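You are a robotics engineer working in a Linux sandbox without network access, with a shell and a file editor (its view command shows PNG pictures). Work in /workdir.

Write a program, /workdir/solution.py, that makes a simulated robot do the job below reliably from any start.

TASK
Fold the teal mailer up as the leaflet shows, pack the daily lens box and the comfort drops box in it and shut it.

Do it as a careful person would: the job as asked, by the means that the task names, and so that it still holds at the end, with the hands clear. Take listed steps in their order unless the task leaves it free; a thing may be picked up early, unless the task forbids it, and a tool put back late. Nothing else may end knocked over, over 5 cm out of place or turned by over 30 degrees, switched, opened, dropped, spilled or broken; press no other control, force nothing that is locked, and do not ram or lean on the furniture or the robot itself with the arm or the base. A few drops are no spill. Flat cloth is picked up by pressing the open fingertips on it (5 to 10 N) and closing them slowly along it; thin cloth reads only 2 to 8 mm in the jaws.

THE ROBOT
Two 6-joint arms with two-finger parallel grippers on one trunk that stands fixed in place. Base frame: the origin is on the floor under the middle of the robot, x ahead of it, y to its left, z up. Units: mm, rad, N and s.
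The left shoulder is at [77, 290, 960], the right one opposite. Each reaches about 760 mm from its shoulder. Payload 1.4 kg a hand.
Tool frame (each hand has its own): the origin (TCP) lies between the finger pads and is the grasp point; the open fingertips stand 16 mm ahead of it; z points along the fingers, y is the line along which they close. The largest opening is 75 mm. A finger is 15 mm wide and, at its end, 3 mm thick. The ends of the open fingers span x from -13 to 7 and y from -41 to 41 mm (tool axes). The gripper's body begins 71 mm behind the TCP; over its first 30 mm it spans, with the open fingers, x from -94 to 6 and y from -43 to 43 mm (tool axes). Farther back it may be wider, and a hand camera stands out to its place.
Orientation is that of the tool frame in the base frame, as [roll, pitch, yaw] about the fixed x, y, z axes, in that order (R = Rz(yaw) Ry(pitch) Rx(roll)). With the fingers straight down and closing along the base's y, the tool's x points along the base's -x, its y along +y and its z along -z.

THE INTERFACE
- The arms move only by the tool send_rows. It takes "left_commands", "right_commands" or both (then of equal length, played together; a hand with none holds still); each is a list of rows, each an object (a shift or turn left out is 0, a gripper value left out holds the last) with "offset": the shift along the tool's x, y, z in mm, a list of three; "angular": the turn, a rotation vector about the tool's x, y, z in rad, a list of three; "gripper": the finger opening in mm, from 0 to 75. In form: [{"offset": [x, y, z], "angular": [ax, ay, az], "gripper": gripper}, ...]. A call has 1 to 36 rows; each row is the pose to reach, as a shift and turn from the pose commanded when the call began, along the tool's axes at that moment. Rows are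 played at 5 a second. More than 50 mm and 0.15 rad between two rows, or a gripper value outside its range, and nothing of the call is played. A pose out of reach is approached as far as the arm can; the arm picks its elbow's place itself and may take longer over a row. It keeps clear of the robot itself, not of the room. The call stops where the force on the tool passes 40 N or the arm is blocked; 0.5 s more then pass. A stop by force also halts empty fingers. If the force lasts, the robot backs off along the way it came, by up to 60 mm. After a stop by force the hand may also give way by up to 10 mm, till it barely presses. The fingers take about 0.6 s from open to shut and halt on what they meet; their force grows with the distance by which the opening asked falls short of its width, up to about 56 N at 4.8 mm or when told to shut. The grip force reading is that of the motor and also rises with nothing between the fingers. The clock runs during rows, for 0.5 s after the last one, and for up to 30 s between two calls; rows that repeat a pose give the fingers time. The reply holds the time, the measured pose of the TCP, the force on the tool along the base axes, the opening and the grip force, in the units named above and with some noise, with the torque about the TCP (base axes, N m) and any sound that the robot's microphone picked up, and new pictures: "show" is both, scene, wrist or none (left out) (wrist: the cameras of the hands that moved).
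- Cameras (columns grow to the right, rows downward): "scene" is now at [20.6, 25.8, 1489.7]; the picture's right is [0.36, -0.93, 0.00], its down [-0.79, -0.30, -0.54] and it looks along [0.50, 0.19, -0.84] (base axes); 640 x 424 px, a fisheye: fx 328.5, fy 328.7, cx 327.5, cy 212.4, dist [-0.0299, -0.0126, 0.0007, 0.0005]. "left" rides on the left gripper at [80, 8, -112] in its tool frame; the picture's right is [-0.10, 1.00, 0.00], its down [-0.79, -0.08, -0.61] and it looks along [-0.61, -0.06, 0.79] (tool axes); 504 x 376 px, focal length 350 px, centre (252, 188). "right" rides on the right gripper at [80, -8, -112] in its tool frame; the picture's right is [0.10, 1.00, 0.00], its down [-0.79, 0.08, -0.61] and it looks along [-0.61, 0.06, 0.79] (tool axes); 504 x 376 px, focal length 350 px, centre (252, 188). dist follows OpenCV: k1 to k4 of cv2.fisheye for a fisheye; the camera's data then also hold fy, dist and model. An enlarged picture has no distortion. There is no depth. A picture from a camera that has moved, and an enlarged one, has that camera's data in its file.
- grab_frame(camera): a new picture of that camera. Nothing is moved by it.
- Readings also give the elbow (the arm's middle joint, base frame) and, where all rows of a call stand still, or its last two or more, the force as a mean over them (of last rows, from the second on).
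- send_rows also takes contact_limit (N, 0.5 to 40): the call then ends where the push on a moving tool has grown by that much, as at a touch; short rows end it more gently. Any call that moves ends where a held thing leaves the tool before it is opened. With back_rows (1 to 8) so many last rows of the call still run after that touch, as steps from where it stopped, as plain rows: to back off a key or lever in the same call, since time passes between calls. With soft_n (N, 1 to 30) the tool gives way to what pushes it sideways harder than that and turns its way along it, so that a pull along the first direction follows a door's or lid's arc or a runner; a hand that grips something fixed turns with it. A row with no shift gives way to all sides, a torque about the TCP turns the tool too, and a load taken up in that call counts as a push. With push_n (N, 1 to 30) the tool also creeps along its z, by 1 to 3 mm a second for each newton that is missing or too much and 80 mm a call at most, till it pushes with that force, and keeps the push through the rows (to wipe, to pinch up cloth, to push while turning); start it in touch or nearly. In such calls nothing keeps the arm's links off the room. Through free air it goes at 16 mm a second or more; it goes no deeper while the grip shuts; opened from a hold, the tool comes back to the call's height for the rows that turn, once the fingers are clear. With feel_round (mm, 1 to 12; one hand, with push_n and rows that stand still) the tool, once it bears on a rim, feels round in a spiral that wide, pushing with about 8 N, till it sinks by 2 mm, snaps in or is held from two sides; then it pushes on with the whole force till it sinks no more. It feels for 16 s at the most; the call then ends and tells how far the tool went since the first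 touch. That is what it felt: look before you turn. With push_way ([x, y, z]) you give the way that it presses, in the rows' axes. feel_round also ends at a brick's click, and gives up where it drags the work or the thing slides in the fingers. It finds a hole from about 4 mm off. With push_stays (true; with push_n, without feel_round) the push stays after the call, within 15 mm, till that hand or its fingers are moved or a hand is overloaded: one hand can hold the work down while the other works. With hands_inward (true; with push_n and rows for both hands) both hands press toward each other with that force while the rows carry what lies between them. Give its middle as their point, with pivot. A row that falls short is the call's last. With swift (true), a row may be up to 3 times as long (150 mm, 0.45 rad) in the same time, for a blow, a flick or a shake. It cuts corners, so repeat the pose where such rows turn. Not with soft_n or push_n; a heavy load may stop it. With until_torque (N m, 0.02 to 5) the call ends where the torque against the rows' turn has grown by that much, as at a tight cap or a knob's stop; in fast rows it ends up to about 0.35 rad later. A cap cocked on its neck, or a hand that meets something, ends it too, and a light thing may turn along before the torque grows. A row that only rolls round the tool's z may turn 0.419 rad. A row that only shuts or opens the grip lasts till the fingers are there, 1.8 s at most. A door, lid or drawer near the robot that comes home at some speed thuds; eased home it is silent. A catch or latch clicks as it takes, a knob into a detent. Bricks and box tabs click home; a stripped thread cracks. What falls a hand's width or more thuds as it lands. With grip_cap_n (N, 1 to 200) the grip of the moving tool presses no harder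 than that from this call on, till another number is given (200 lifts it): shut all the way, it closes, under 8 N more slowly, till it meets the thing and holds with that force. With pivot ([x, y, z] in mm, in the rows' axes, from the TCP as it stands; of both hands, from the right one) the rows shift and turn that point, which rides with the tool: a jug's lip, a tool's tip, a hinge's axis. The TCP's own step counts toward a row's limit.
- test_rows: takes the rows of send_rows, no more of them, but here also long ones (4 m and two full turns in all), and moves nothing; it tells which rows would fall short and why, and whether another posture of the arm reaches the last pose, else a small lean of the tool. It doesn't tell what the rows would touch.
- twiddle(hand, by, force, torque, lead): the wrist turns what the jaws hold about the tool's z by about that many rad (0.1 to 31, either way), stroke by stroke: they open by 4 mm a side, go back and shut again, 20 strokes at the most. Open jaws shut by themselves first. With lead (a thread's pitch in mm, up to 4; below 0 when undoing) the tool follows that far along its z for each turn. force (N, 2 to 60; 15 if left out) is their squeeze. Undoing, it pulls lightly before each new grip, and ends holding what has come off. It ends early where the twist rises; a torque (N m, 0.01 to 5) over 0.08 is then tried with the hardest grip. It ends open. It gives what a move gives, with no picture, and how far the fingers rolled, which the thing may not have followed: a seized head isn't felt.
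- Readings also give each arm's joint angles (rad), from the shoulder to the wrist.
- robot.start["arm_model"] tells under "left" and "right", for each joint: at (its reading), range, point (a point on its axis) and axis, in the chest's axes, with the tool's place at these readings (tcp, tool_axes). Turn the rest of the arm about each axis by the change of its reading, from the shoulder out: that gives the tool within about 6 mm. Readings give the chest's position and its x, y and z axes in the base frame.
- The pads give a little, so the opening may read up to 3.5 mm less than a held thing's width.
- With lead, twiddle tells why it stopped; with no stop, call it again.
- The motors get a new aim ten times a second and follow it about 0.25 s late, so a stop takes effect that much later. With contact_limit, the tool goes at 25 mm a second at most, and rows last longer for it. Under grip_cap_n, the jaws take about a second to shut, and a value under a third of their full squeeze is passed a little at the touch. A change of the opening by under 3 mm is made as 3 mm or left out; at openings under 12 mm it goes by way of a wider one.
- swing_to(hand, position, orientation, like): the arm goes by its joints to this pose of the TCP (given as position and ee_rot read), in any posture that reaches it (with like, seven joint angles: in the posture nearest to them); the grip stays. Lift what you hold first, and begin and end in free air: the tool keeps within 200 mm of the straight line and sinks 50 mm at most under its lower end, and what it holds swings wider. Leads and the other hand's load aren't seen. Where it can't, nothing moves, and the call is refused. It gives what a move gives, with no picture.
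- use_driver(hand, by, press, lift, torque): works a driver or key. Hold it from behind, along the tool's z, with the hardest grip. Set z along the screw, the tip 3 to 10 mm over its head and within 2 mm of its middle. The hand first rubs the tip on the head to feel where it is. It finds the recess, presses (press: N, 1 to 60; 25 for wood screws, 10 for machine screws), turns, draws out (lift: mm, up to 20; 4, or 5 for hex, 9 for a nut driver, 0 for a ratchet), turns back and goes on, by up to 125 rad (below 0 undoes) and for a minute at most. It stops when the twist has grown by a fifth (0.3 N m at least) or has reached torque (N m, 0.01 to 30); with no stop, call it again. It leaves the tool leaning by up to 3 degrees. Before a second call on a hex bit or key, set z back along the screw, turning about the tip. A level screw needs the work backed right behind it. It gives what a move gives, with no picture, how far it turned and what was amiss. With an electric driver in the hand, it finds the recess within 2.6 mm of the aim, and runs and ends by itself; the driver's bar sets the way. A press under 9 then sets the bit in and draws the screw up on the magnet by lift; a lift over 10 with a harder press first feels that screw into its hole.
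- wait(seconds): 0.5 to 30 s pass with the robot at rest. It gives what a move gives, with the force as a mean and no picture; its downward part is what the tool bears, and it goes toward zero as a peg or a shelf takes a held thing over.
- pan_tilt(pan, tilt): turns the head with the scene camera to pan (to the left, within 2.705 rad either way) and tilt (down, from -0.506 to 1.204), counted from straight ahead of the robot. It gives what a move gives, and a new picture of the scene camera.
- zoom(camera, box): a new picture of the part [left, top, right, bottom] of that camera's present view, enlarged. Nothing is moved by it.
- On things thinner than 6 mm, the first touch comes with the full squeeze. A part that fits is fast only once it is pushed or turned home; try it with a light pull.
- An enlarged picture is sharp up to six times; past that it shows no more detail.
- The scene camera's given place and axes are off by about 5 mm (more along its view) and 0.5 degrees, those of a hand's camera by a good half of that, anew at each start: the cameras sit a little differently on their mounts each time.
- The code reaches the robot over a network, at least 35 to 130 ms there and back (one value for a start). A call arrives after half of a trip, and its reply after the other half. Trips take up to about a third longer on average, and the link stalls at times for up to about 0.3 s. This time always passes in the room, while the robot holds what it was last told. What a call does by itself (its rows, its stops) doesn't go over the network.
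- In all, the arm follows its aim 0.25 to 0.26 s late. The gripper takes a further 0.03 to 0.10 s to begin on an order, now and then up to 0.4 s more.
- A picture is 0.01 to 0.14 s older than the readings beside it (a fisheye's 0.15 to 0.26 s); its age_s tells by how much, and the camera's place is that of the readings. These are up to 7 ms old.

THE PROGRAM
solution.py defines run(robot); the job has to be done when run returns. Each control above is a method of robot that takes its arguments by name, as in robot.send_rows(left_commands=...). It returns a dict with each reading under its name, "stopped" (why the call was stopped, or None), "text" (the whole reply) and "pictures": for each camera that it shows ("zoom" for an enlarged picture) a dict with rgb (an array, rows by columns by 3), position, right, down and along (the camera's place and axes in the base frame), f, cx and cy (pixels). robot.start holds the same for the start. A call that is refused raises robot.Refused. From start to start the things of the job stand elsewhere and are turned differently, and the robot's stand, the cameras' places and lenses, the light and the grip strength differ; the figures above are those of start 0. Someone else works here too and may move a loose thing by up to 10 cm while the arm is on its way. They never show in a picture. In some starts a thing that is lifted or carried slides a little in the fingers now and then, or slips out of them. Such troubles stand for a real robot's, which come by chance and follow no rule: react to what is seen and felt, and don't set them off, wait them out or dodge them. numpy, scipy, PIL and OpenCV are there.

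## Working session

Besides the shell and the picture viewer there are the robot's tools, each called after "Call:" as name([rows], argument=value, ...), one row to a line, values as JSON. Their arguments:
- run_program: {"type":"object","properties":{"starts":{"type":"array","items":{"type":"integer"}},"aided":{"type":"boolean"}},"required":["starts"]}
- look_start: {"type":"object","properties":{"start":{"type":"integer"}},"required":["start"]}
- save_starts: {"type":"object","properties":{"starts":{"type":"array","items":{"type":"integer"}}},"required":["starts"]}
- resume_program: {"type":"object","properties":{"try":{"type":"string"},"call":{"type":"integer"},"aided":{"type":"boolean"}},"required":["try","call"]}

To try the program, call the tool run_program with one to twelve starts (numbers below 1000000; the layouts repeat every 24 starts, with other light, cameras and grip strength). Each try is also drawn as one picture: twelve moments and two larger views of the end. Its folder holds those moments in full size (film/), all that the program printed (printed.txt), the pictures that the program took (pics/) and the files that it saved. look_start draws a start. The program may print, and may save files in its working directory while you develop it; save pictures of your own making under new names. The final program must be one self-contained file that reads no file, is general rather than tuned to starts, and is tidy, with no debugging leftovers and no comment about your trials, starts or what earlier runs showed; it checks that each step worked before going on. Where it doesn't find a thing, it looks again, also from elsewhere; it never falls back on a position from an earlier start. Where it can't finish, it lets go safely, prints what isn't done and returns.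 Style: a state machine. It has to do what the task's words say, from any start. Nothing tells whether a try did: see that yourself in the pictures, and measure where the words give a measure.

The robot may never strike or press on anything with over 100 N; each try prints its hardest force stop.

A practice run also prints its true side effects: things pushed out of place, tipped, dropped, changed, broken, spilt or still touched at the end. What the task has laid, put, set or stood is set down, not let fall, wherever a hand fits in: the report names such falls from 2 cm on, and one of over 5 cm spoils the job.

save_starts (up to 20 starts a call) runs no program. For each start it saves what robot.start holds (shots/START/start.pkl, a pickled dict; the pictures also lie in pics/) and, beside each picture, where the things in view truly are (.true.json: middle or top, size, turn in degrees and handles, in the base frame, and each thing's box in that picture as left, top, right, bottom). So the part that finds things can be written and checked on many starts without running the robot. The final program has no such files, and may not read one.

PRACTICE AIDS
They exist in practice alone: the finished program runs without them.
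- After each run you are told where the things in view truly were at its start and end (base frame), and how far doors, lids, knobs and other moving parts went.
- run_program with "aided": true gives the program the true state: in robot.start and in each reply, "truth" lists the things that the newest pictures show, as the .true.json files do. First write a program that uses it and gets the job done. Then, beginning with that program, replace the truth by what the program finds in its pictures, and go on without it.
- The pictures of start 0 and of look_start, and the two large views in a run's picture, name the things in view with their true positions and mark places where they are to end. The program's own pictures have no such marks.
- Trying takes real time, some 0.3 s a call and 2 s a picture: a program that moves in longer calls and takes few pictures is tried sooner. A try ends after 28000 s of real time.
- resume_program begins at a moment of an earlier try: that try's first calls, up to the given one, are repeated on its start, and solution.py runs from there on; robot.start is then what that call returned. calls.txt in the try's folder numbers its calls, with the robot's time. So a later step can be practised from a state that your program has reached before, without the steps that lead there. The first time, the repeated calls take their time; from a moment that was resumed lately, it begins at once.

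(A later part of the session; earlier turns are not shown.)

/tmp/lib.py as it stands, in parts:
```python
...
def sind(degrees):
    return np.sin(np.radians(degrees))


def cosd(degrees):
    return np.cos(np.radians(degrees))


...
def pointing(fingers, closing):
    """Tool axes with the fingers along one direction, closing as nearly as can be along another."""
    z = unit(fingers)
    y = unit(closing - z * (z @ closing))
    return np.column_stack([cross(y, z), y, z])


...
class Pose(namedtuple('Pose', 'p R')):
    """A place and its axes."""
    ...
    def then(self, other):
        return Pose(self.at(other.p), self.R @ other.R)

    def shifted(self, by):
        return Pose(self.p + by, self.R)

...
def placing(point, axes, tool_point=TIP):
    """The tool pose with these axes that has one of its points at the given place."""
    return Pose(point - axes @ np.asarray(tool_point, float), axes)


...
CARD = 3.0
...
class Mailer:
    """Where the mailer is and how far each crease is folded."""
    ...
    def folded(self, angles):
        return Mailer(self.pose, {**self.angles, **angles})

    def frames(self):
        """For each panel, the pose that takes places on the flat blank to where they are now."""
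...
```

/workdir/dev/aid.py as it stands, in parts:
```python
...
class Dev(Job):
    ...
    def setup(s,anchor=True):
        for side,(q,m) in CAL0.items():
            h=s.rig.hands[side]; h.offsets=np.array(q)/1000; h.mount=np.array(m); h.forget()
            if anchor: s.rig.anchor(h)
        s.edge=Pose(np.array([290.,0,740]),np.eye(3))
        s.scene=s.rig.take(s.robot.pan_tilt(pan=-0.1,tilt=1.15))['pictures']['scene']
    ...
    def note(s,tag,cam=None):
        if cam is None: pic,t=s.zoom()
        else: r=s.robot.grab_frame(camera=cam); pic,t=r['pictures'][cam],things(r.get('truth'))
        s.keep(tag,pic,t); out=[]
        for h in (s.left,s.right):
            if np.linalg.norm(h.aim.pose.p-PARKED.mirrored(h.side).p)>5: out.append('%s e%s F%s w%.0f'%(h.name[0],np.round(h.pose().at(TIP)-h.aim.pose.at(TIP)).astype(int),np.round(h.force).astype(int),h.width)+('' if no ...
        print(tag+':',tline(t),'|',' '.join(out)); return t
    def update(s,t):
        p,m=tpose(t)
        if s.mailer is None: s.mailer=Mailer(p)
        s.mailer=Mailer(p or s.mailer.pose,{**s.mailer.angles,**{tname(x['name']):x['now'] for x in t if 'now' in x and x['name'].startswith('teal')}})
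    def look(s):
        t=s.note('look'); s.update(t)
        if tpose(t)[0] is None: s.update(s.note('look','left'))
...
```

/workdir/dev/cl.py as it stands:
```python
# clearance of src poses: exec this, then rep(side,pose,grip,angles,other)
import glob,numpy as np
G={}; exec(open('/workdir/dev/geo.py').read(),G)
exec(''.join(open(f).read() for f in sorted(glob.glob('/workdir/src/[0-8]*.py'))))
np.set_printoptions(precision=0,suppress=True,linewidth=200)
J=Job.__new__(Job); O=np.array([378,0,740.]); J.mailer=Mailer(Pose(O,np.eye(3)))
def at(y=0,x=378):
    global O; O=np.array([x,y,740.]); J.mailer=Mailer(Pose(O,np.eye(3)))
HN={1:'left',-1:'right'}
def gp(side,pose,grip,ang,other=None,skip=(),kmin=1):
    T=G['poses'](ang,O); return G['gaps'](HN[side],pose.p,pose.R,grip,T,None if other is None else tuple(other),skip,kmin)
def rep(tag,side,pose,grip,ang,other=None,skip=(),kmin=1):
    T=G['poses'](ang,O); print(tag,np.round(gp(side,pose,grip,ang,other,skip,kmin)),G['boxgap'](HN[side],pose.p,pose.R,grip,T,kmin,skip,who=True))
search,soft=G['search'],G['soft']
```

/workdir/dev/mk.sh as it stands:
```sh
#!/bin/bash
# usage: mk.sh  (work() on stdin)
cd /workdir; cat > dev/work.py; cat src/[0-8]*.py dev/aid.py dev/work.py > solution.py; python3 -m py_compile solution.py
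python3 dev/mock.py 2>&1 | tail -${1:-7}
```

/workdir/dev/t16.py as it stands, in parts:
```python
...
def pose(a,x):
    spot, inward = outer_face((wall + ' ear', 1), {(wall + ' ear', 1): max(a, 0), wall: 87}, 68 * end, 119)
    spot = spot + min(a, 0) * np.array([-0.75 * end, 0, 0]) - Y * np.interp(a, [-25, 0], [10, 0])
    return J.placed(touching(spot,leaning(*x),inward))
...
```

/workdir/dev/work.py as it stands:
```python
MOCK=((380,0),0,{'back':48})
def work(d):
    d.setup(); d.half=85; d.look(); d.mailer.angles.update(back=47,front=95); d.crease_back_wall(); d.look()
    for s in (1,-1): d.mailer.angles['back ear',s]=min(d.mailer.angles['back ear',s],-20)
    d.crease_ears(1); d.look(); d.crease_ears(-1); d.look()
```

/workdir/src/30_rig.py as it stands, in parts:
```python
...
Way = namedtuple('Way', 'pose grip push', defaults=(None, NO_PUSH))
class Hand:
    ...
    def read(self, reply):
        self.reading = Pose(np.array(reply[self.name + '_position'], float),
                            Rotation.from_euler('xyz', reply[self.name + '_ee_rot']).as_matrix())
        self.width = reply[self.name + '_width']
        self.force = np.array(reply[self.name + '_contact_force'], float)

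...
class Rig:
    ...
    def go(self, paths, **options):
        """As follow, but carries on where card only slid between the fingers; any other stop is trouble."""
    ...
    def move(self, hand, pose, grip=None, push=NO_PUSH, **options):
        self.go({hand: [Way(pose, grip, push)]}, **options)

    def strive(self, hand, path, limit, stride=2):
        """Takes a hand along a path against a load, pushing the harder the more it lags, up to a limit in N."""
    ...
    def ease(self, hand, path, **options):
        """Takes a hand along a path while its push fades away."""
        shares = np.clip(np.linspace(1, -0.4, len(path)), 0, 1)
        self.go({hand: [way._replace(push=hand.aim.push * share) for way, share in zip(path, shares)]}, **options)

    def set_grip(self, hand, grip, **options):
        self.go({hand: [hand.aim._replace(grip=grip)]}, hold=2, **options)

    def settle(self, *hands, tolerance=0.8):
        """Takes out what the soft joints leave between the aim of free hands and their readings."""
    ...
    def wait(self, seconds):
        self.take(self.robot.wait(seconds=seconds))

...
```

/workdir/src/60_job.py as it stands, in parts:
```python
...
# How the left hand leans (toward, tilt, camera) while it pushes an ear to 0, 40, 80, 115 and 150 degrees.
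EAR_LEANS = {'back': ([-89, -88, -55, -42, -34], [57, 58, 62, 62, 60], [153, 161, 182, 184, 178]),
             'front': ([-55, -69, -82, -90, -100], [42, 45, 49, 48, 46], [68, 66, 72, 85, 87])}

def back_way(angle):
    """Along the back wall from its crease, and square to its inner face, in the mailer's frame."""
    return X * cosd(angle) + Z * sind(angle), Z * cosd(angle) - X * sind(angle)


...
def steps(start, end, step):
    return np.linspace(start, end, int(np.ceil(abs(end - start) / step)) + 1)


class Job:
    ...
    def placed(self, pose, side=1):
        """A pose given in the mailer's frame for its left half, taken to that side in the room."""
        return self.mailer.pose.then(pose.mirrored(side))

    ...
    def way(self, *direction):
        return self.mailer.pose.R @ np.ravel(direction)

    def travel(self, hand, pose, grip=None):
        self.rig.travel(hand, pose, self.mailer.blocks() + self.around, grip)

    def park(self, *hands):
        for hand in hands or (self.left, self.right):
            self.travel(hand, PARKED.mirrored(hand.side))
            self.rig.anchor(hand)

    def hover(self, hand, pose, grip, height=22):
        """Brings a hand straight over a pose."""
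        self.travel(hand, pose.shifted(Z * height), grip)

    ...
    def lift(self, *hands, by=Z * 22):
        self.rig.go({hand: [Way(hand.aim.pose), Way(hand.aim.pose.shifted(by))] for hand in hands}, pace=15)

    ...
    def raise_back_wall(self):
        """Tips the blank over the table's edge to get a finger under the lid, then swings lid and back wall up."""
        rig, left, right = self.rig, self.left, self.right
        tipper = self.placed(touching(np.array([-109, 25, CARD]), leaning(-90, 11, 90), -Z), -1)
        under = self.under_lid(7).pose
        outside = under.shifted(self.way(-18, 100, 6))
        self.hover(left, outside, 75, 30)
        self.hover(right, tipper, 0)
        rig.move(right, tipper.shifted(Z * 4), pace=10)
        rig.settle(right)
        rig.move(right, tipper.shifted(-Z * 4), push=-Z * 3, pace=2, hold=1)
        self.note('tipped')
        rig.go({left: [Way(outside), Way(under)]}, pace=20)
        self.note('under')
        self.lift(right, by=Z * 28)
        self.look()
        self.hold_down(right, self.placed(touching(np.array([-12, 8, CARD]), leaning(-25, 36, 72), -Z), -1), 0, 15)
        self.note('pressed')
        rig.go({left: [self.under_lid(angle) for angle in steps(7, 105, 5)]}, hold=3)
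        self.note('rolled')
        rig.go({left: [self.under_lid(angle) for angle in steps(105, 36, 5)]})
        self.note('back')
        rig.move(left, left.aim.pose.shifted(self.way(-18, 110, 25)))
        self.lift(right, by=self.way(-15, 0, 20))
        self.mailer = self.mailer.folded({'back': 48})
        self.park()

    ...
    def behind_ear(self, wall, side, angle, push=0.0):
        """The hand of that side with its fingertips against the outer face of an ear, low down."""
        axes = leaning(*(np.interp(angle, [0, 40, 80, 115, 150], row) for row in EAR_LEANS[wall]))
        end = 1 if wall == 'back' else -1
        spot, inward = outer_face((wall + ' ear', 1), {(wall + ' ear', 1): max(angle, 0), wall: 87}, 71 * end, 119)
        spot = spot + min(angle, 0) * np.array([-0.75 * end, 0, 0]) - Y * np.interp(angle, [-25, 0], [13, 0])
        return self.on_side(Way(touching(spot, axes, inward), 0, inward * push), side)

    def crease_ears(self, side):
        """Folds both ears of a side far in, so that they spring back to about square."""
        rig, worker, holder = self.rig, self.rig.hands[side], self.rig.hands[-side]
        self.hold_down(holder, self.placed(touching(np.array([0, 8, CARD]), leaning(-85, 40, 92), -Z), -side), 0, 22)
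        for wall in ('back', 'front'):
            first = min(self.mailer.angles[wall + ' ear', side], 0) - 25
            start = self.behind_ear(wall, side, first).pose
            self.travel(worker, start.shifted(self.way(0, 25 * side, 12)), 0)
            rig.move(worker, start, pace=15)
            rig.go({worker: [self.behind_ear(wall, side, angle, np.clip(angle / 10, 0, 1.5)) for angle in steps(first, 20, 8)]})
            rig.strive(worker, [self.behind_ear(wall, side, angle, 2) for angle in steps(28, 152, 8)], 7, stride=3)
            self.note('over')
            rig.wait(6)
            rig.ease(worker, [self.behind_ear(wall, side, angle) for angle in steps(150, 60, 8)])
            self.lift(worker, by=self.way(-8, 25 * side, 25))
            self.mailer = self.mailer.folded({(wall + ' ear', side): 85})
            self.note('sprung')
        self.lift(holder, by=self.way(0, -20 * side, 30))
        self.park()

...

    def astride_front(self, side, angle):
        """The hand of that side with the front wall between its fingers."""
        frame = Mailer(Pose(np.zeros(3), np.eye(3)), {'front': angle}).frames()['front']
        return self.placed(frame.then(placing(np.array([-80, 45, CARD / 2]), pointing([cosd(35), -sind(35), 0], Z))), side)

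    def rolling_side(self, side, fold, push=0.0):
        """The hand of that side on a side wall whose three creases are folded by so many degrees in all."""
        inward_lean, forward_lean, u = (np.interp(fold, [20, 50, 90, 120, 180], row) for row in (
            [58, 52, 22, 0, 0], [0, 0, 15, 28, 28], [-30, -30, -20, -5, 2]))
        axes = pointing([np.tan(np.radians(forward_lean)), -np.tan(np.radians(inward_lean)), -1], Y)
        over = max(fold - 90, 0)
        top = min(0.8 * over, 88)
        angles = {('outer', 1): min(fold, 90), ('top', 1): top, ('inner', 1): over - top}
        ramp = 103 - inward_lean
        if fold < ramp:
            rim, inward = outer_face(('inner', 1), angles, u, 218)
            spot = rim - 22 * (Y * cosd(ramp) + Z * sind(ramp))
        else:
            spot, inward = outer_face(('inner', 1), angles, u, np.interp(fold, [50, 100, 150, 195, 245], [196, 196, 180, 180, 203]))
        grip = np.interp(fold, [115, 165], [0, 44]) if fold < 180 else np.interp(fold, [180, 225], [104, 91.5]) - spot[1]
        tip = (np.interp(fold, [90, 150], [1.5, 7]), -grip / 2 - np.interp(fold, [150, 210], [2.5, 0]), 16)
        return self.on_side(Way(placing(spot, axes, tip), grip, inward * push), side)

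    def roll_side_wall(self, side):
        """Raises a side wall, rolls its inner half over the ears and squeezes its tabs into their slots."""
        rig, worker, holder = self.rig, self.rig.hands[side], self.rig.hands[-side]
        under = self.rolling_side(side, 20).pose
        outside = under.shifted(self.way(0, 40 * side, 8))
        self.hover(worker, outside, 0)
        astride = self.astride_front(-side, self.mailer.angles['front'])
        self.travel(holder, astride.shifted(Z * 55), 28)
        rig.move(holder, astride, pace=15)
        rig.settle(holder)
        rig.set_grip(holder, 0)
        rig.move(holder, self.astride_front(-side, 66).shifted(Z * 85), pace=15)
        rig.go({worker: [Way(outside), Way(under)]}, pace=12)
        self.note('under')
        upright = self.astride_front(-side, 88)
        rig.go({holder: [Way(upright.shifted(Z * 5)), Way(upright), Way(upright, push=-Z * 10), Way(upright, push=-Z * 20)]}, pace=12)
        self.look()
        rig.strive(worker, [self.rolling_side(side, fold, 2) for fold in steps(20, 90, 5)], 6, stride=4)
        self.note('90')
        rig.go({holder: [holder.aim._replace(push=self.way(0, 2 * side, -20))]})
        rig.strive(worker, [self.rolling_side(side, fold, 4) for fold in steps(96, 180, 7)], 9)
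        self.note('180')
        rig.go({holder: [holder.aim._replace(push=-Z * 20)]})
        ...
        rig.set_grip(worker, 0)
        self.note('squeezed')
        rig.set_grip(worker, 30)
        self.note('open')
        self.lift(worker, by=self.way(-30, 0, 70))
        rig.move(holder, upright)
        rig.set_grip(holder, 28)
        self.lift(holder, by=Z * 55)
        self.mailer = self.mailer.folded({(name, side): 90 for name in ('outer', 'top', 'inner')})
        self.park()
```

```bash
cd /workdir; python3 - <<'EOF'
p='src/60_job.py'; s=open(p).read()
a=s.index("EAR_LEANS = "); b=s.index("def back_way")
s=s[:a]+'''EAR_LEANS = {'back': ([-100, -88, -55, -38, -18], [57, 55, 55, 56, 54], [163, 178, 200, 205, 190]),
             'front': ([-76, -76, -88, -92, -94], [50, 50, 48, 48, 47], [72, 64, 72, 87, 95])}


'''+s[b:]
s=s.replace("71 * end, 119)","68 * end, 119)").replace("[-25, 0], [13, 0]","[-25, 0], [10, 0]")
a=s.index("    def crease_ears"); b=s.index("    def rolling_side")
s=s[:a]+'''    def astride_front(self, side, angle):
        """The hand of that side with the front wall between its fingers."""
        frame = Mailer(Pose(np.zeros(3), np.eye(3)), {'front': angle}).frames()['front']
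        return self.placed(frame.then(placing(np.array([-80, 42, CARD / 2]), pointing([cosd(32), -sind(32), 0], Z))), side)

    def pinch_front(self, hand):
        astride = self.astride_front(hand.side, min(self.mailer.angles['front'], 88))
        self.travel(hand, astride.shifted(Z * 58), 36)
        self.rig.move(hand, astride.shifted(Z * 2), pace=15)
        self.rig.settle(hand)
        self.rig.set_grip(hand, 0)

    def bear_down(self, hand):
        """Sets the pinched mailer down with its front wall upright, and presses it on the table."""
        upright = self.astride_front(hand.side, 87)
        self.rig.go({hand: [Way(upright.shifted(Z * 3)), *(Way(upright, push=-Z * newtons) for newtons in (0, 10, 20))]}, pace=12)
        self.mailer = self.mailer.folded({'front': 87})

    def let_go_front(self, hand):
        self.rig.go({hand: [Way(hand.aim.pose)]})
        self.rig.set_grip(hand, 30)
        self.lift(hand, by=Z * 58)

    def crease_ears(self, side):
        """Folds both ears of a side far in, so that they spring back to about square."""
        rig, worker, holder = self.rig, self.rig.hands[side], self.rig.hands[-side]
        self.pinch_front(holder)
        self.bear_down(holder)
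        self.look()
        for wall in ('back', 'front'):
            first = min(self.mailer.angles[wall + ' ear', side], 0) - 25
            start = self.behind_ear(wall, side, first).pose
            self.travel(worker, start.shifted(self.way(0, 25 * side, 12)), 0)
            rig.move(worker, start, pace=15)
            self.note('behind')
            rig.go({worker: [self.behind_ear(wall, side, angle, np.clip(angle / 10, 0, 1.5)) for angle in steps(first, 20, 8)]})
            rig.strive(worker, [self.behind_ear(wall, side, angle, 2) for angle in steps(28, 152, 8)], 7, stride=3)
            self.note('over')
            rig.wait(6)
            rig.ease(worker, [self.behind_ear(wall, side, angle) for angle in steps(150, 60, 8)])
            self.lift(worker, by=self.way(-8, 25 * side, 25))
            self.mailer = self.mailer.folded({(wall + ' ear', side): 85})
            self.note('sprung')
        self.let_go_front(holder)
        self.park()

    # ------------------------------------------------------------ side walls

'''+s[b:]
s=s.replace("[0, 0, 15, 28, 28], [-30, -30, -20, -5, 2]","[0, 0, 20, 35, 35], [-30, -30, -22, -14, -12]")
a=s.index("        astride = self.astride_front(-side, self.mailer.angles['front'])"); b=s.index("        rig.move(holder, self.astride_front(-side, 66)")
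s=s[:a]+"        self.pinch_front(holder)\n"+s[b:]
a=s.index("        upright = self.astride_front(-side, 88)"); b=s.index("        self.mailer = self.mailer.folded({(name, side): 90")
s=s[:a]+'''        self.bear_down(holder)
        self.look()
        rig.strive(worker, [self.rolling_side(side, fold, 2) for fold in steps(20, 90, 5)], 6, stride=4)
        rig.strive(worker, [self.rolling_side(side, fold, 5) for fold in steps(96, 180, 7)], 14)
        self.note('180')
        rig.strive(worker, [self.rolling_side(side, fold)._replace(push=-Z * 6) for fold in steps(187, 215, 7)], 14)
        self.note('215')
        rig.ease(worker, [self.rolling_side(side, fold) for fold in steps(222, 250, 7)])
        self.note('250')
        rig.go({worker: [self.rolling_side(side, fold) for fold in steps(257, 270, 7)]})
        self.note('270')
        rig.set_grip(worker, 0)
        self.note('squeezed')
        rig.set_grip(worker, 30)
        self.note('open')
        self.lift(worker, by=self.way(-40, 0, 65))
        self.let_go_front(holder)
'''+s[b:]
s=s.replace("self.astride_front(-side, 66).shifted(Z * 85)","self.astride_front(-side, 72).shifted(Z * 85)")
open(p,'w').write(s)
EOF
grep -n "swing_to" runs/033_start0/calls.txt | tail -3; dev/mk.sh <<'EOF'
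MOCK=((380,0),0,{'back':94,'front':92})
def work(d):
    d.setup(); d.half=80; d.look(); d.mailer.angles.update(back=94,front=90)
    d.crease_ears(1); d.look(); d.crease_ears(-1); d.look(); d.mailer.angles.update(back=88,front=86); d.roll_side_wall(1); d.look()
EOF
```

```text
196:196 176.6 s swing_to
236:236 222.2 s swing_to
239:239 225.9 s swing_to
mock ok 262 calls 175 s; cpu 2.2
```

Call:
resume_program(try="runs/033_start0", call=239, aided=true)

```text
start 0: the program ran to its end; ended at 450 s after 249 calls; force stops 1, the hardest at 47 N; side effects: order mailer front is still touched; order mailer left side is still touched; order mailer left inner is still touched; picture: runs/034_start0/film.png
truly, at the start (base frame, mm): teal mailer middle [461.0, -58.0, 741.0], turned -86.0 degrees; daily lens box middle [450.0, 282.0, 750.0], turned 140.0 degrees; teal mailer inside top [465.0, -57.0, 743.0], turned -86.0 degrees; comfort drops box middle [468.0, -362.0, 749.0], turned -164.0 degrees; teal mailer left front ear middle [370.0, 45.0, 741.0], turned to -0.0 degrees (shut 90.0, open 0.0); teal mailer left inner wall middle [448.0, 131.0, 741.0], turned to 0.0 degrees (shut 90.0, open 0.0); teal mailer left wall top middle [450.0, 97.0, 741.0], turned to 0.0 degrees (shut 90.0, open 0.0); teal mailer left outer wall middle [453.0, 62.0, 741.0], turned to -0.0 degrees (shut 90.0, open 0.0); teal mailer front wall middle [376.0, -63.0, 741.0], turned to 0.0 degrees (shut 90.0, open 0.0); teal mailer left back ear middle [537.0, 56.0, 741.0], turned to 0.0 degrees (shut 90.0, open 0.0); mailing box middle [617.0, -518.0, 770.0], turned 155.0 degrees; teal mailer back wall middle [546.0, -52.0, 741.0], turned to -0.0 degrees (shut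 90.0, open 0.0); teal mailer right front ear middle [384.0, -172.0, 741.0], turned to -0.0 degrees (shut 90.0, open 0.0); teal mailer left lid wing middle [623.0, 53.0, 741.0], turned to 0.0 degrees (shut 90.0, open 0.0); teal mailer right inner wall middle [473.0, -246.0, 741.0], turned to 0.0 degrees (shut 90.0, open 0.0); teal mailer right outer wall middle [469.0, -177.0, 741.0], turned to -0.0 degrees (shut 90.0, open 0.0)
truly, at the end (base frame, mm): teal mailer middle [383.0, 3.0, 741.0], turned -89.0 degrees; daily lens box middle [450.0, 282.0, 750.0], turned 140.0 degrees; teal mailer inside top [387.0, 3.0, 743.0], turned -89.0 degrees; teal mailer left wall top middle [382.0, 87.0, 806.0], turned to 56.0 degrees (shut 90.0, open 0.0); teal mailer left inner wall middle [382.0, 56.0, 797.0], turned to 54.8 degrees (shut 90.0, open 0.0); teal mailer right front ear middle [352.0, -82.0, 773.0], turned to 89.7 degrees (shut 90.0, open 0.0); teal mailer left outer wall middle [382.0, 91.0, 773.0], turned to 91.0 degrees (shut 90.0, open 0.0); teal mailer left front ear middle [348.0, 79.0, 773.0], turned to 111.2 degrees (shut 90.0, open 0.0); teal mailer front wall middle [327.0, 3.0, 773.0], turned to 86.9 degrees (shut 90.0, open 0.0); teal mailer left back ear middle [431.0, 86.0, 779.0], turned to 95.8 degrees (shut 90.0, open 0.0); teal mailer right outer wall middle [384.0, -117.0, 742.0], turned to 0.3 degrees (shut 90.0, open 0.0); teal mailer right back ear middle [433.0, -87.0, 779.0], turned to 76.1 degrees (shut 90.0, open 0.0); teal mailer back wall middle [453.0, 4.0, 769.0], turned to 59.5 degrees (shut 90.0, open 0.0); teal mailer right wall top middle [384.0, -152.0, 742.0], turned to -0.2 degrees (shut 90.0, open 0.0); teal mailer left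 lid wing middle [494.0, 104.0, 841.0], turned to 1.4 degrees (shut 90.0, open 0.0); teal mailer lid middle [495.0, 4.0, 841.0], turned to 0.1 degrees (shut 90.0, open 0.0)
truly, parts that move: teal mailer left front ear turns from 90 (shut) to 0 (open) degrees: -0 at the start, -41.2 to 160.4 on the way, 111.2 at the end; teal mailer left inner wall turns from 90 (shut) to 0 (open) degrees: 0 at the start, 0 to 54.8 on the way, 54.8 at the end; teal mailer left wall top turns from 90 (shut) to 0 (open) degrees: 0 at the start, 0 to 65 on the way, 56 at the end; teal mailer left outer wall turns from 90 (shut) to 0 (open) degrees: -0 at the start, -0.1 to 92.2 on the way, 91 at the end; teal mailer front wall turns from 90 (shut) to 0 (open) degrees: 0 at the start, 0 to 95.2 on the way, 86.9 at the end; teal mailer left back ear turns from 90 (shut) to 0 (open) degrees: 0 at the start, -58.4 to 151.3 on the way, 95.8 at the end; teal mailer back wall turns from 90 (shut) to 0 (open) degrees: -0 at the start, -0 to 156.3 on the way, 59.5 at the end; teal mailer right front ear turns from 90 (shut) to 0 (open) degrees: -0 at the start, -41.2 to 157.8 on the way, 89.7 at the end
82 back=78 Rbe=-30 | l e[-1  0 -1] F[ 2  0 -2] w0 P[-1  0  1] r e[1 1 0] F[-2  0 26] w2 P[  0   0 -20]
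sprung: M(384,0,742) y0 t0 front=86 Rfe=-41 Lfe=89 Lbe=82 back=78 Rbe=-30 | l e[ 1 -2  0] F[ 2 -2 -1] w0 r e[1 1 0] F[-1 -2 26] w2 P[  0   0 -20]
look: M(386,2,741) y0 t0 Rfe=-41 Lfe=89 Lbe=82 Rbe=-29 | 
look: M(385,2,742) y1 t0 Lfe=89 front=87 Lbe=82 back=78 Rfe=-41 Rbe=-28 | l e[ 0  4 -4] F[-2 -1 32] w2 P[  0   0 -20]
behind: M(385,2,742) y1 t0 Rbe=-28 Lfe=89 front=87 Lbe=82 back=78 | l e[ 0  3 -4] F[-3  1 33] w2 P[  0   0 -20] r e[-1 -1  2] F[0 1 1] w0
over: M(385,2,742) y1 t0 Lfe=89 Rbe=132 front=87 back=40 Rfe=-41 Lbe=82 | l e[ 0  3 -4] F[-3  2 33] w2 P[  0   0 -20] r e[2 1 3] F[-1 -1  1] w0 P[ 4  2 -3]
sprung: M(385,2,742) y1 t0 Lfe=89 front=87 Rbe=76 Rfe=-41 Lbe=82 back=55 | l e[ 0  3 -4] F[-2  2 33] w2 P[  0   0 -20] r e[ 1  0 -1] F[ 2  0 -3] w0
behind: M(385,2,742) y1 t0 Lfe=89 Rfe=-41 front=87 Lbe=82 back=55 Rbe=76 | l e[ 0  3 -4] F[-3  1 32] w2 P[  0   0 -20] r e[-2  2 -2] F[0 0 2] w0
over: M(386,2,742) y1 t0 Rfe=154 Lfe=89 front=87 Rbe=76 Lbe=82 back=55 | l e[ 0  2 -4] F[-3  2 31] w2 P[  0   0 -20] r e[-1  0 -1] F[ 0 -1  2] w0 P[-1  0  0]
sprung: M(386,1,742) y1 t0 Lfe=89 front=87 Rfe=90 Rbe=76 Lbe=82 back=55 | l e[ 0  2 -4] F[-2  1 32] w2 P[  0   0 -20] r e[ 2 -1  1] F[ 2  1 -3] w0
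look: M(386,1,741) y1 t0 Lfe=89 Rfe=90 Lbe=82 Rbe=76 | 
under: M(380,3,810) y1 t15 Rfe=90 front=58 Rbe=76 Lfe=89 back=56 Lbe=82 | l e[-6  1  1] F[ 2  2 -3] w0 r e[-1 -3 -3] F[ 3  1 -1] w2
look: M(382,3,742) y1 t0 Rfe=90 Li=7 front=87 Lt=7 Lo=14 Rbe=76 Lfe=89 back=57 Lbe=82 | l e[-1  1  0] F[ 0  0 -1] w0 r e[-2 -4 -4] F[-2  4 28] w2 P[  0   0 -20]
180: M(383,3,741) y1 t0 Lt=65 Rfe=90 Li=24 front=87 Lfe=98 Lo=91 Lbe=97 Rbe=76 back=58 | l e[-2  8 -1] F[-3  5  8] w44 P[ 0 -1 -3] r e[-2 -4 -4] F[-2  1 27] w2 P[  0   0 -20]
215: M(383,3,741) y1 t0 Lt=57 Li=49 Rfe=90 Lo=92 Lfe=142 front=87 Lbe=98 Rbe=76 back=60 | l e[ 9 -6  6] F[-2  5 25] w40 P[  0  -2 -13] r e[-2 -4 -4] F[-2  2 25] w2 P[  0   0 -20]
STOP stopped in row 4 (left hand): the force on the tool passed its limit a
ERR [('work', 932), ('roll_side_wall', 839), ('ease', 438), ('go', 420)] Trouble('a move was stopped: stopped in row 4 (left hand): the force on the tool passed its limit at 47 N (the readings are from after the stop); the commanded pose is now the measured one')
err: M(383,3,741) y1 t0 Lt=56 Li=55 Rfe=90 Lo=91 Lfe=114 front=87 Lbe=96 Rbe=76 back=60 | l e[0 0 0] F[0 1 5] w46 r e[0 0 0] F[-3 -3 20] w2
```

```bash
cd /workdir; head -7 runs/034_start0/printed.txt
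```

```text
look: M(383,0,742) y0 t0 Lfe=-41 Rfe=-41 Rbe=-30 Lbe=-30 | 
look: M(383,0,742) y0 t0 front=86 Rfe=-41 back=92 Rbe=-30 Lfe=-41 | r e[0 1 0] F[ 0  0 26] w2 P[  0   0 -20]
behind: M(383,0,742) y0 t0 Lbe=-30 front=86 Rfe=-41 back=92 Rbe=-30 | l e[-1  0 -2] F[4 0 0] w0 r e[0 1 0] F[-2 -1 25] w2 P[  0   0 -20]
over: M(383,0,742) y0 t0 Lbe=144 front=86 Rfe=-41 back=78 Lfe=-41 | l e[1 2 1] F[-2  0  2] w0 P[ 3 -1 -3] r e[0 1 0] F[-1 -2 26] w2 P[  0   0 -20]
sprung: M(383,0,742) y0 t0 front=87 Rfe=-41 Lbe=82 Lfe=-41 back=78 Rbe=-30 | l e[ 1  1 -1] F[ 2  0 -2] w0 r e[1 1 0] F[ 0 -1 27] w2 P[  0   0 -20]
behind: M(383,0,742) y0 t0 Lfe=-41 front=86 Rfe=-41 back=78 Rbe=-30 Lbe=82 | l e[-2  1 -4] F[0 1 2] w0 r e[1 1 0] F[-2 -1 26] w2 P[  0   0 -20]
over: M(384,0,742) y0 t0 Lfe=154 front=86 Rfe=-41 Lbe=82 back=78 Rbe=-30 | l e[-1  0 -1] F[ 2  0 -2] w0 P[-1  0  1] r e[1 1 0] F[-2  0 26] w2 P[  0   0 -20]
```

View /workdir/runs/034_start0/sheet.png

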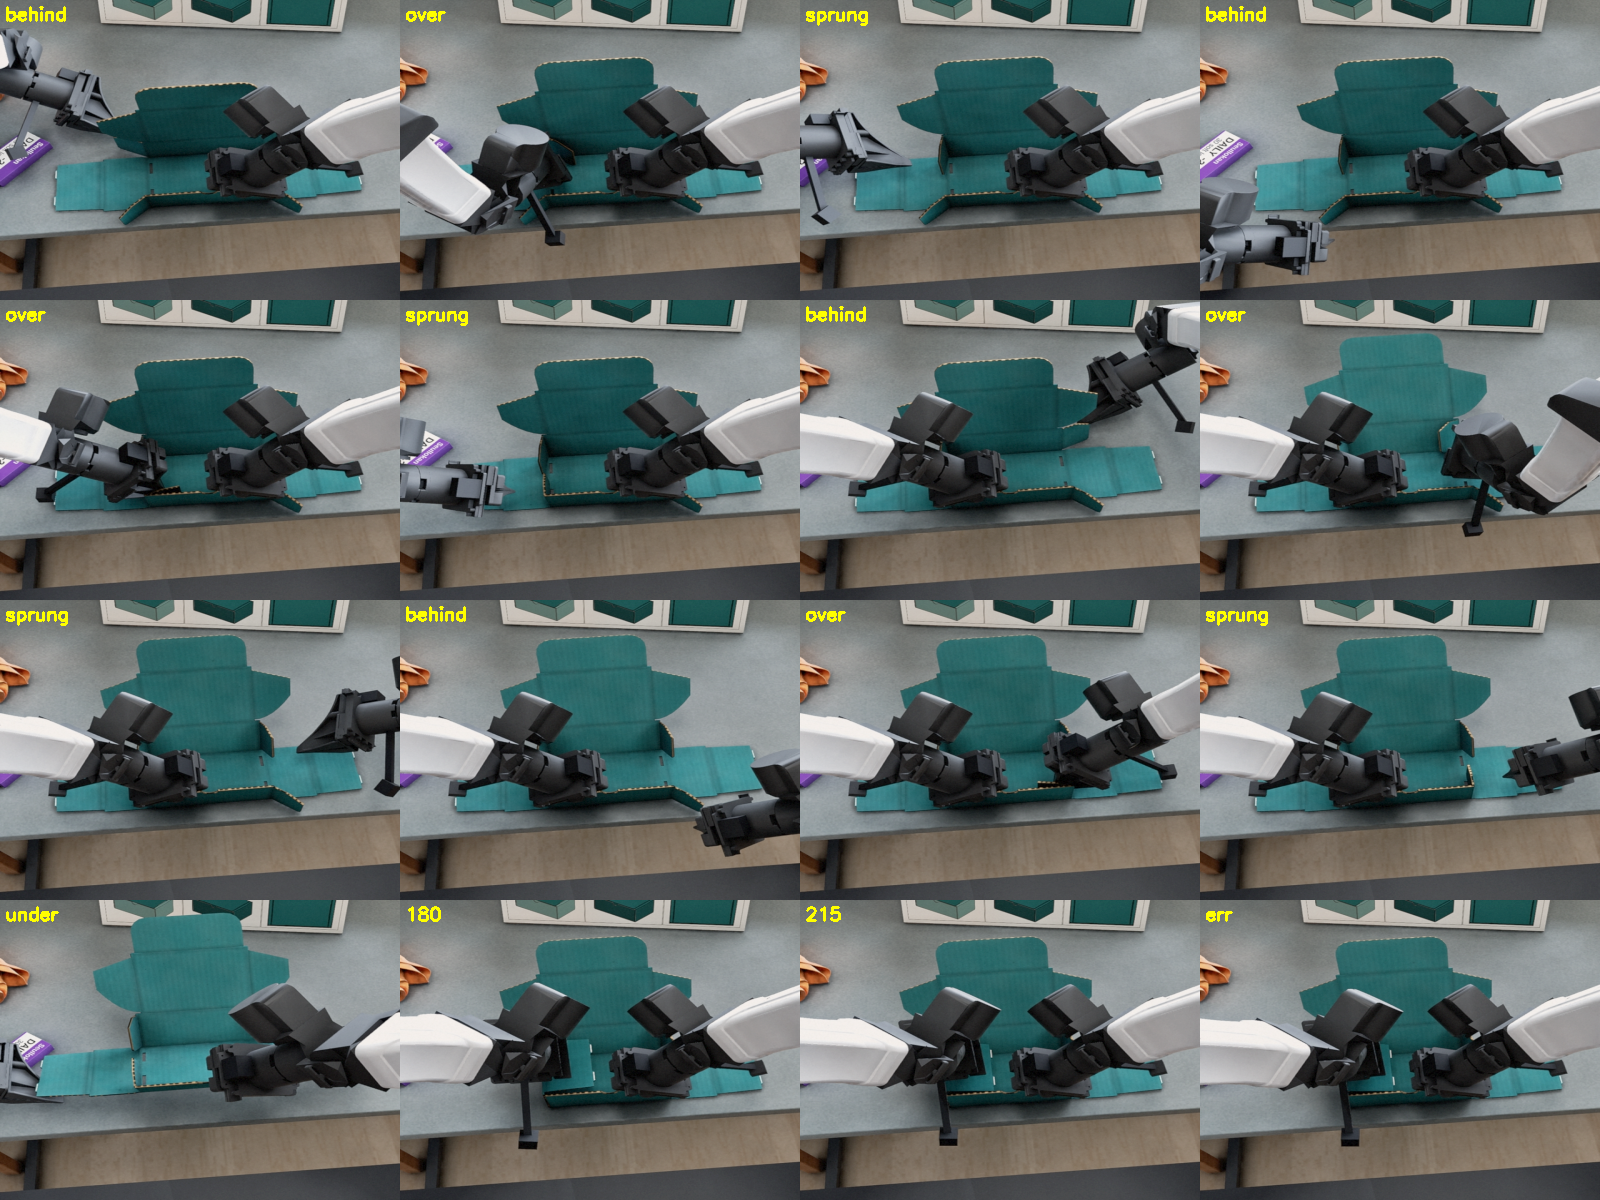

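```bash
cd /workdir; cat > dev/t15.py <<'EOF'
exec(open('/workdir/dev/cl.py').read())
def clamp(side,fl,u,z,grip): return J.placed(placing(np.array([u,85,z]),pointing([sind(fl),0,-cosd(fl)],Y),(7,0,16)),side)
for fl,u,z in ((35,0,5),(38,6,5),(40,10,5),(43,12,5),(45,12,8),(45,16,5),(48,16,10),(40,16,25),(45,20,25)):
    P=clamp(-1,fl,u,z,3); T=G['poses']({'B':92.5,'F':92,'Rf':90,'Rb':90},O)
    print(fl,u,z,np.round(gp(-1,P,3,{'B':92.5,'F':92,'Rf':90,'Rb':90},None,('Rf','Rb','base','Ro'),0)),[G['boxgap']('right',P.p,P.R,3,T,0,[k for k in G['PAN'] if k not in ks],who=True) for ks in (('F',),('lid','T','Rw','B'))])
EOF
python3 dev/t15.py
```

```text
35 0 5 [66. 88. 40.  5. 99.] [('F', 7), ('lid', 5)]
38 6 5 [63. 94. 39.  5. 99.] [('F', 9), ('lid', 5)]
40 10 5 [62. 99. 38.  5. 99.] [('F', 10), ('lid', 5)]
43 12 5 [ 59. 100.  36.   6.  99.] [('F', 6), ('lid', 10)]
45 12 8 [57. 94. 38.  6. 99.] [('F', 6), ('lid', 14)]
45 16 5 [58. 95. 35.  6. 99.] [('F', 6), ('lid', 10)]
48 16 10 [55. 85. 39.  5. 99.] [('F', 5), ('lid', 16)]
40 16 25 [64. 93. 58. -1. 99.] [('F', 26), ('lid', -1)]
45 20 25 [ 59. 100.  55.   5.  99.] [('F', 22), ('lid', 5)]
```

```bash
cd /workdir; python3 - <<'EOF'
p='src/60_job.py'; s=open(p).read()
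a=s.index("    def rolling_side")
s=s[:a]+'''    def astride_ears(self, side, u, z):
        """The hand of that side with both ears of that side between its fingers."""
        return self.placed(placing(np.array([u, 85, z]), pointing([sind(43), 0, -cosd(43)], Y), (7, 0, 16)), side)

    def clamp_ears(self, hand):
        """Takes both ears of a side in one grip and draws them down on the base, which sets both walls upright."""
        rig, side = self.rig, hand.side
        self.travel(hand, self.astride_ears(side, 0, 80), 40)
        rig.move(hand, self.astride_ears(side, 17, 26), pace=15)
        rig.settle(hand)
        rig.set_grip(hand, 0, grip_cap_n=12)
        self.note('clamped')
        self.bear_on_ears(hand)
        rig.set_grip(hand, 0, grip_cap_n=200)

    def bear_on_ears(self, hand):
        low = self.astride_ears(hand.side, 12, CARD)
        self.rig.go({hand: [Way(low.shifted(Z * 4), push=-Z * 4), Way(low, push=-Z * 10), Way(low, push=-Z * 20)]}, pace=6, hold=1)

'''+s[a:]
s=s.replace('''        self.pinch_front(holder)
        rig.move(holder, self.astride_front(-side, 72).shifted(Z * 85), pace=15)
''','''        self.clamp_ears(holder)
        self.note('down')
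        self.lift(holder, by=Z * 80)
''')
s=s.replace('''        self.note('under')
        self.bear_down(holder)
''','''        self.note('under')
        self.bear_on_ears(holder)
''')
s=s.replace('''        self.lift(worker, by=self.way(-40, 0, 65))
        self.let_go_front(holder)
''','''        self.lift(worker, by=self.way(-40, 0, 65))
        rig.go({holder: [Way(holder.aim.pose.shifted(Z * 2))]})
        rig.set_grip(holder, 30)
        self.lift(holder, by=self.way(-20, 0, 75))
''')
s=s.replace("np.interp(fold, [180, 225], [104, 91.5]) - spot[1]","np.interp(fold, [180, 225, 270], [106, 96, 93]) - spot[1]")
open(p,'w').write(s)
EOF
dev/mk.sh <<'EOF'
MOCK=((380,0),0,{'back':70,'front':70})
def work(d):
    d.setup(); d.half=70; d.look(); d.mailer.angles.update(back=68,front=71); d.roll_side_wall(1); d.look()
EOF
```

```text
mock ok 100 calls 55 s; cpu 0.7
```

Call:
resume_program(try="runs/027_start0", call=372, aided=true)

```text
start 0: the program ran to its end; ended at 455 s after 95 calls; force stops 0; side effects: none; picture: runs/035_start0/film.png
truly, at the start (base frame, mm): teal mailer middle [461.0, -58.0, 741.0], turned -86.0 degrees; daily lens box middle [450.0, 282.0, 750.0], turned 140.0 degrees; teal mailer inside top [465.0, -57.0, 743.0], turned -86.0 degrees; comfort drops box middle [468.0, -362.0, 749.0], turned -164.0 degrees; teal mailer left front ear middle [370.0, 45.0, 741.0], turned to -0.0 degrees (shut 90.0, open 0.0); teal mailer left inner wall middle [448.0, 131.0, 741.0], turned to 0.0 degrees (shut 90.0, open 0.0); teal mailer left wall top middle [450.0, 97.0, 741.0], turned to 0.0 degrees (shut 90.0, open 0.0); teal mailer left outer wall middle [453.0, 62.0, 741.0], turned to -0.0 degrees (shut 90.0,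 open 0.0); teal mailer front wall middle [376.0, -63.0, 741.0], turned to 0.0 degrees (shut 90.0, open 0.0); teal mailer left back ear middle [537.0, 56.0, 741.0], turned to 0.0 degrees (shut 90.0, open 0.0); mailing box middle [617.0, -518.0, 770.0], turned 155.0 degrees; teal mailer back wall middle [546.0, -52.0, 741.0], turned to -0.0 degrees (shut 90.0, open 0.0); teal mailer right front ear middle [384.0, -172.0, 741.0], turned to -0.0 degrees (shut 90.0, open 0.0); teal mailer left lid wing middle [623.0, 53.0, 741.0], turned to 0.0 degrees (shut 90.0, open 0.0); teal mailer right inner wall middle [473.0, -246.0, 741.0], turned to 0.0 degrees (shut 90.0, open 0.0); teal mailer right outer wall middle [469.0, -177.0, 741.0], turned to -0.0 degrees (shut 90.0, open 0.0)
truly, at the end (base frame, mm): teal mailer middle [377.0, 7.0, 741.0], turned -93.0 degrees; daily lens box middle [450.0, 282.0, 750.0], turned 140.0 degrees; teal mailer inside top [381.0, 6.0, 743.0], turned -93.0 degrees; comfort drops box middle [468.0, -362.0, 749.0], turned -164.0 degrees; teal mailer left inner wall middle [388.0, 195.0, 742.0], turned to -0.1 degrees (shut 90.0, open 0.0); teal mailer right inner wall middle [365.0, -182.0, 742.0], turned to 0.2 degrees (shut 90.0, open 0.0); teal mailer left wall top middle [386.0, 161.0, 742.0], turned to 0.0 degrees (shut 90.0, open 0.0); teal mailer right wall top middle [367.0, -148.0, 742.0], turned to -0.2 degrees (shut 90.0, open 0.0); teal mailer left outer wall middle [384.0, 126.0, 742.0], turned to 0.1 degrees (shut 90.0, open 0.0); teal mailer left front ear middle [347.0, 94.0, 775.0], turned to 88.7 degrees (shut 90.0, open 0.0); teal mailer right outer wall middle [369.0, -113.0, 742.0], turned to 0.4 degrees (shut 90.0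, open 0.0); teal mailer right lid wing middle [474.0, -100.0, 846.0], turned to 0.0 degrees (shut 90.0, open 0.0); teal mailer left lid wing middle [485.0, 100.0, 847.0], turned to 4.0 degrees (shut 90.0, open 0.0); teal mailer right front ear middle [337.0, -76.0, 775.0], turned to 90.4 degrees (shut 90.0, open 0.0); teal mailer left back ear middle [428.0, 92.0, 779.0], turned to 81.8 degrees (shut 90.0, open 0.0); teal mailer right back ear middle [417.0, -84.0, 779.0], turned to 83.2 degrees (shut 90.0, open 0.0)
truly, parts that move: teal mailer left front ear turns from 90 (shut) to 0 (open) degrees: -0 at the start, -0 to 89.1 on the way, 88.7 at the end; teal mailer left inner wall turns from 90 (shut) to 0 (open) degrees: 0 at the start, -0.1 to 0 on the way, -0.1 at the end; teal mailer left wall top turns from 90 (shut) to 0 (open) degrees: 0 at the start, 0 to 0.1 on the way, 0 at the end; teal mailer left outer wall turns from 90 (shut) to 0 (open) degrees: -0 at the start, -0.1 to 0.1 on the way, 0.1 at the end; teal mailer front wall turns from 90 (shut) to 0 (open) degrees: 0 at the start, 0 to 83.9 on the way, 81.7 at the end; teal mailer left back ear turns from 90 (shut) to 0 (open) degrees: 0 at the start, 0 to 81.9 on the way, 81.8 at the end; teal mailer back wall turns from 90 (shut) to 0 (open) degrees: -0 at the start, -0 to 91.4 on the way, 64.6 at the end; teal mailer right front ear turns from 90 (shut) to 0 (open) degrees: -0 at the start, -0 to 104.7 on the way, 90.4 at the end
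look: M(383,-1,741) y0 t0 Rfe=90 Lfe=89 Lw=4 Rbe=83 Lbe=82 | 
clamped: M(383,-1,742) y0 t0 Rbe=89 Rfe=90 back=68 front=71 | l e[ 1 -1 -2] F[-1  0  1] w0 r e[-1  1  0] F[0 0 0] w3
down: M(389,0,741) y0 t0 Rbe=90 Rfe=90 back=91 front=71 | l e[ 1 -1 -2] F[0 0 0] w0 r e[-4  4  0] F[-2 -3 35] w3 P[  0   0 -20]
under: M(400,-1,796) y-5 t22 Rbe=85 Rfe=89 back=70 front=71 Lfe=89 | l e[-1  1 -1] F[ 2  1 -2] w0 r e[-2 -2 -1] F[ 0 -1 -2] w3
look: M(386,6,743) y-1 t1 Rbe=90 Rfe=103 back=64 front=81 Lfe=89 | l e[ 0  0 -1] F[ 1  2 -2] w0 r e[15 11 13] F[ 1 -1 33] w3 P[  0   0 -20]
180: M(385,6,744) y0 t2 Rbe=90 Lfe=89 Ro=2 Rfe=103 Lbe=82 back=64 front=82 | l e[ 0  0 -2] F[ 1 -1  0] w47 P[ 1  0 -2] r e[15 11 13] F[ 2  1 30] w3 P[  0   0 -20]
215: M(385,6,744) y0 t2 Rbe=91 Lfe=89 Ro=2 Rfe=104 Lbe=82 front=82 back=64 | l e[0 1 0] F[-3  3  1] w43 P[ 2  0 -4] r e[15 11 13] F[ 2  0 31] w3 P[  0   0 -20]
250: M(385,6,744) y0 t2 Lfe=89 Rbe=91 Ro=2 Rfe=104 Lbe=82 front=82 back=64 | l e[ 0  1 -1] F[0 1 2] w30 r e[14 11 13] F[ 2 -2 30] w3 P[  0   0 -20]
270: M(385,6,745) y0 t2 Lfe=89 Rbe=91 Ro=2 Rfe=104 Lbe=82 back=64 front=82 | l e[ 1  0 -1] F[-1 -1  1] w14 r e[14 11 13] F[ 2 -1 30] w3 P[  0   0 -20]
squeezed: M(385,7,744) y0 t2 Lfe=89 Rbe=91 Ro=2 Rfe=104 Lbe=82 front=82 back=64 | l e[ 2 -1 -1] F[ 1 -6  0] w2 r e[14 11 12] F[ 2  0 31] w3 P[  0   0 -20]
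open: M(384,7,744) y0 t2 Lfe=89 Rbe=91 Ro=2 Rfe=104 Lbe=82 back=64 front=82 | l e[ 0  1 -3] F[ 1 -2  0] w29 r e[14 11 12] F[ 1 -1 30] w3 P[  0   0 -20]
look: M(377,7,741) y-3 t0 Lfe=89 Lw=4 Rfe=90 Lbe=82 Rbe=83 |
```

```bash
cd /workdir; python3 - <<'EOF'
p='src/60_job.py'; s=open(p).read()
a=s.index("    def roll_side_wall"); b=s.index("        rig.strive(worker, [self.rolling_side(side, fold, 2) for fold in steps(20, 90, 5)]")
s=s[:a]+'''    def get_under_side(self, side):
        """Lifts the pinched mailer to get a fingertip under the flat side wall, and sets it down again."""
        rig, worker, holder = self.rig, self.rig.hands[side], self.rig.hands[-side]
        under = self.rolling_side(side, 20).pose
        outside = under.shifted(self.way(0, 40 * side, 8))
        self.hover(worker, outside, 0)
        rig.go({holder: [Way(holder.aim.pose), Way(self.astride_front(-side, 72).shifted(Z * 85))]}, pace=15)
        rig.go({worker: [Way(outside), Way(under)]}, pace=12)
        self.note('under')
        self.bear_down(holder)

    def start_side_wall(self, side):
        rig, worker = self.rig, self.rig.hands[side]
        self.get_under_side(side)
        rig.strive(worker, [self.rolling_side(side, fold, 2) for fold in steps(20, 70, 5)], 6, stride=4)
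        rig.ease(worker, [self.rolling_side(side, fold) for fold in steps(65, 20, 5)])
        self.mailer = self.mailer.folded({('outer', side): 33})

    def roll_side_wall(self, side):
        """Raises a side wall, rolls its inner half over the ears and squeezes its tabs into their slots."""
        rig, worker, holder = self.rig, self.rig.hands[side], self.rig.hands[-side]
'''+s[b:]
a=s.index("        rig.go({holder: [Way(holder.aim.pose.shifted(Z * 2))]})")
s=s[:a]+'''        self.mailer = self.mailer.folded({(name, side): 90 for name in ('outer', 'top', 'inner')})

    def let_go_ears(self, hand):
        self.rig.go({hand: [Way(hand.aim.pose.shifted(Z * 2))]})
        self.rig.set_grip(hand, 24)
        self.lift(hand, by=self.way(-20, 0, 75))
'''
open(p,'w').write(s)
EOF
dev/mk.sh <<'EOF'
MOCK=((380,0),0,{'back':70,'front':70})
def work(d):
    d.setup(); d.half=70; d.look(); d.mailer.angles.update(back=68,front=71)
    d.pinch_front(d.right); d.start_side_wall(1); d.let_go_front(d.right); d.look(); d.clamp_ears(d.right); d.look()
    d.roll_side_wall(1); d.let_go_ears(d.right); d.park(); d.look()
EOF
```

```text
mock ok 127 calls 75 s; cpu 0.8
```

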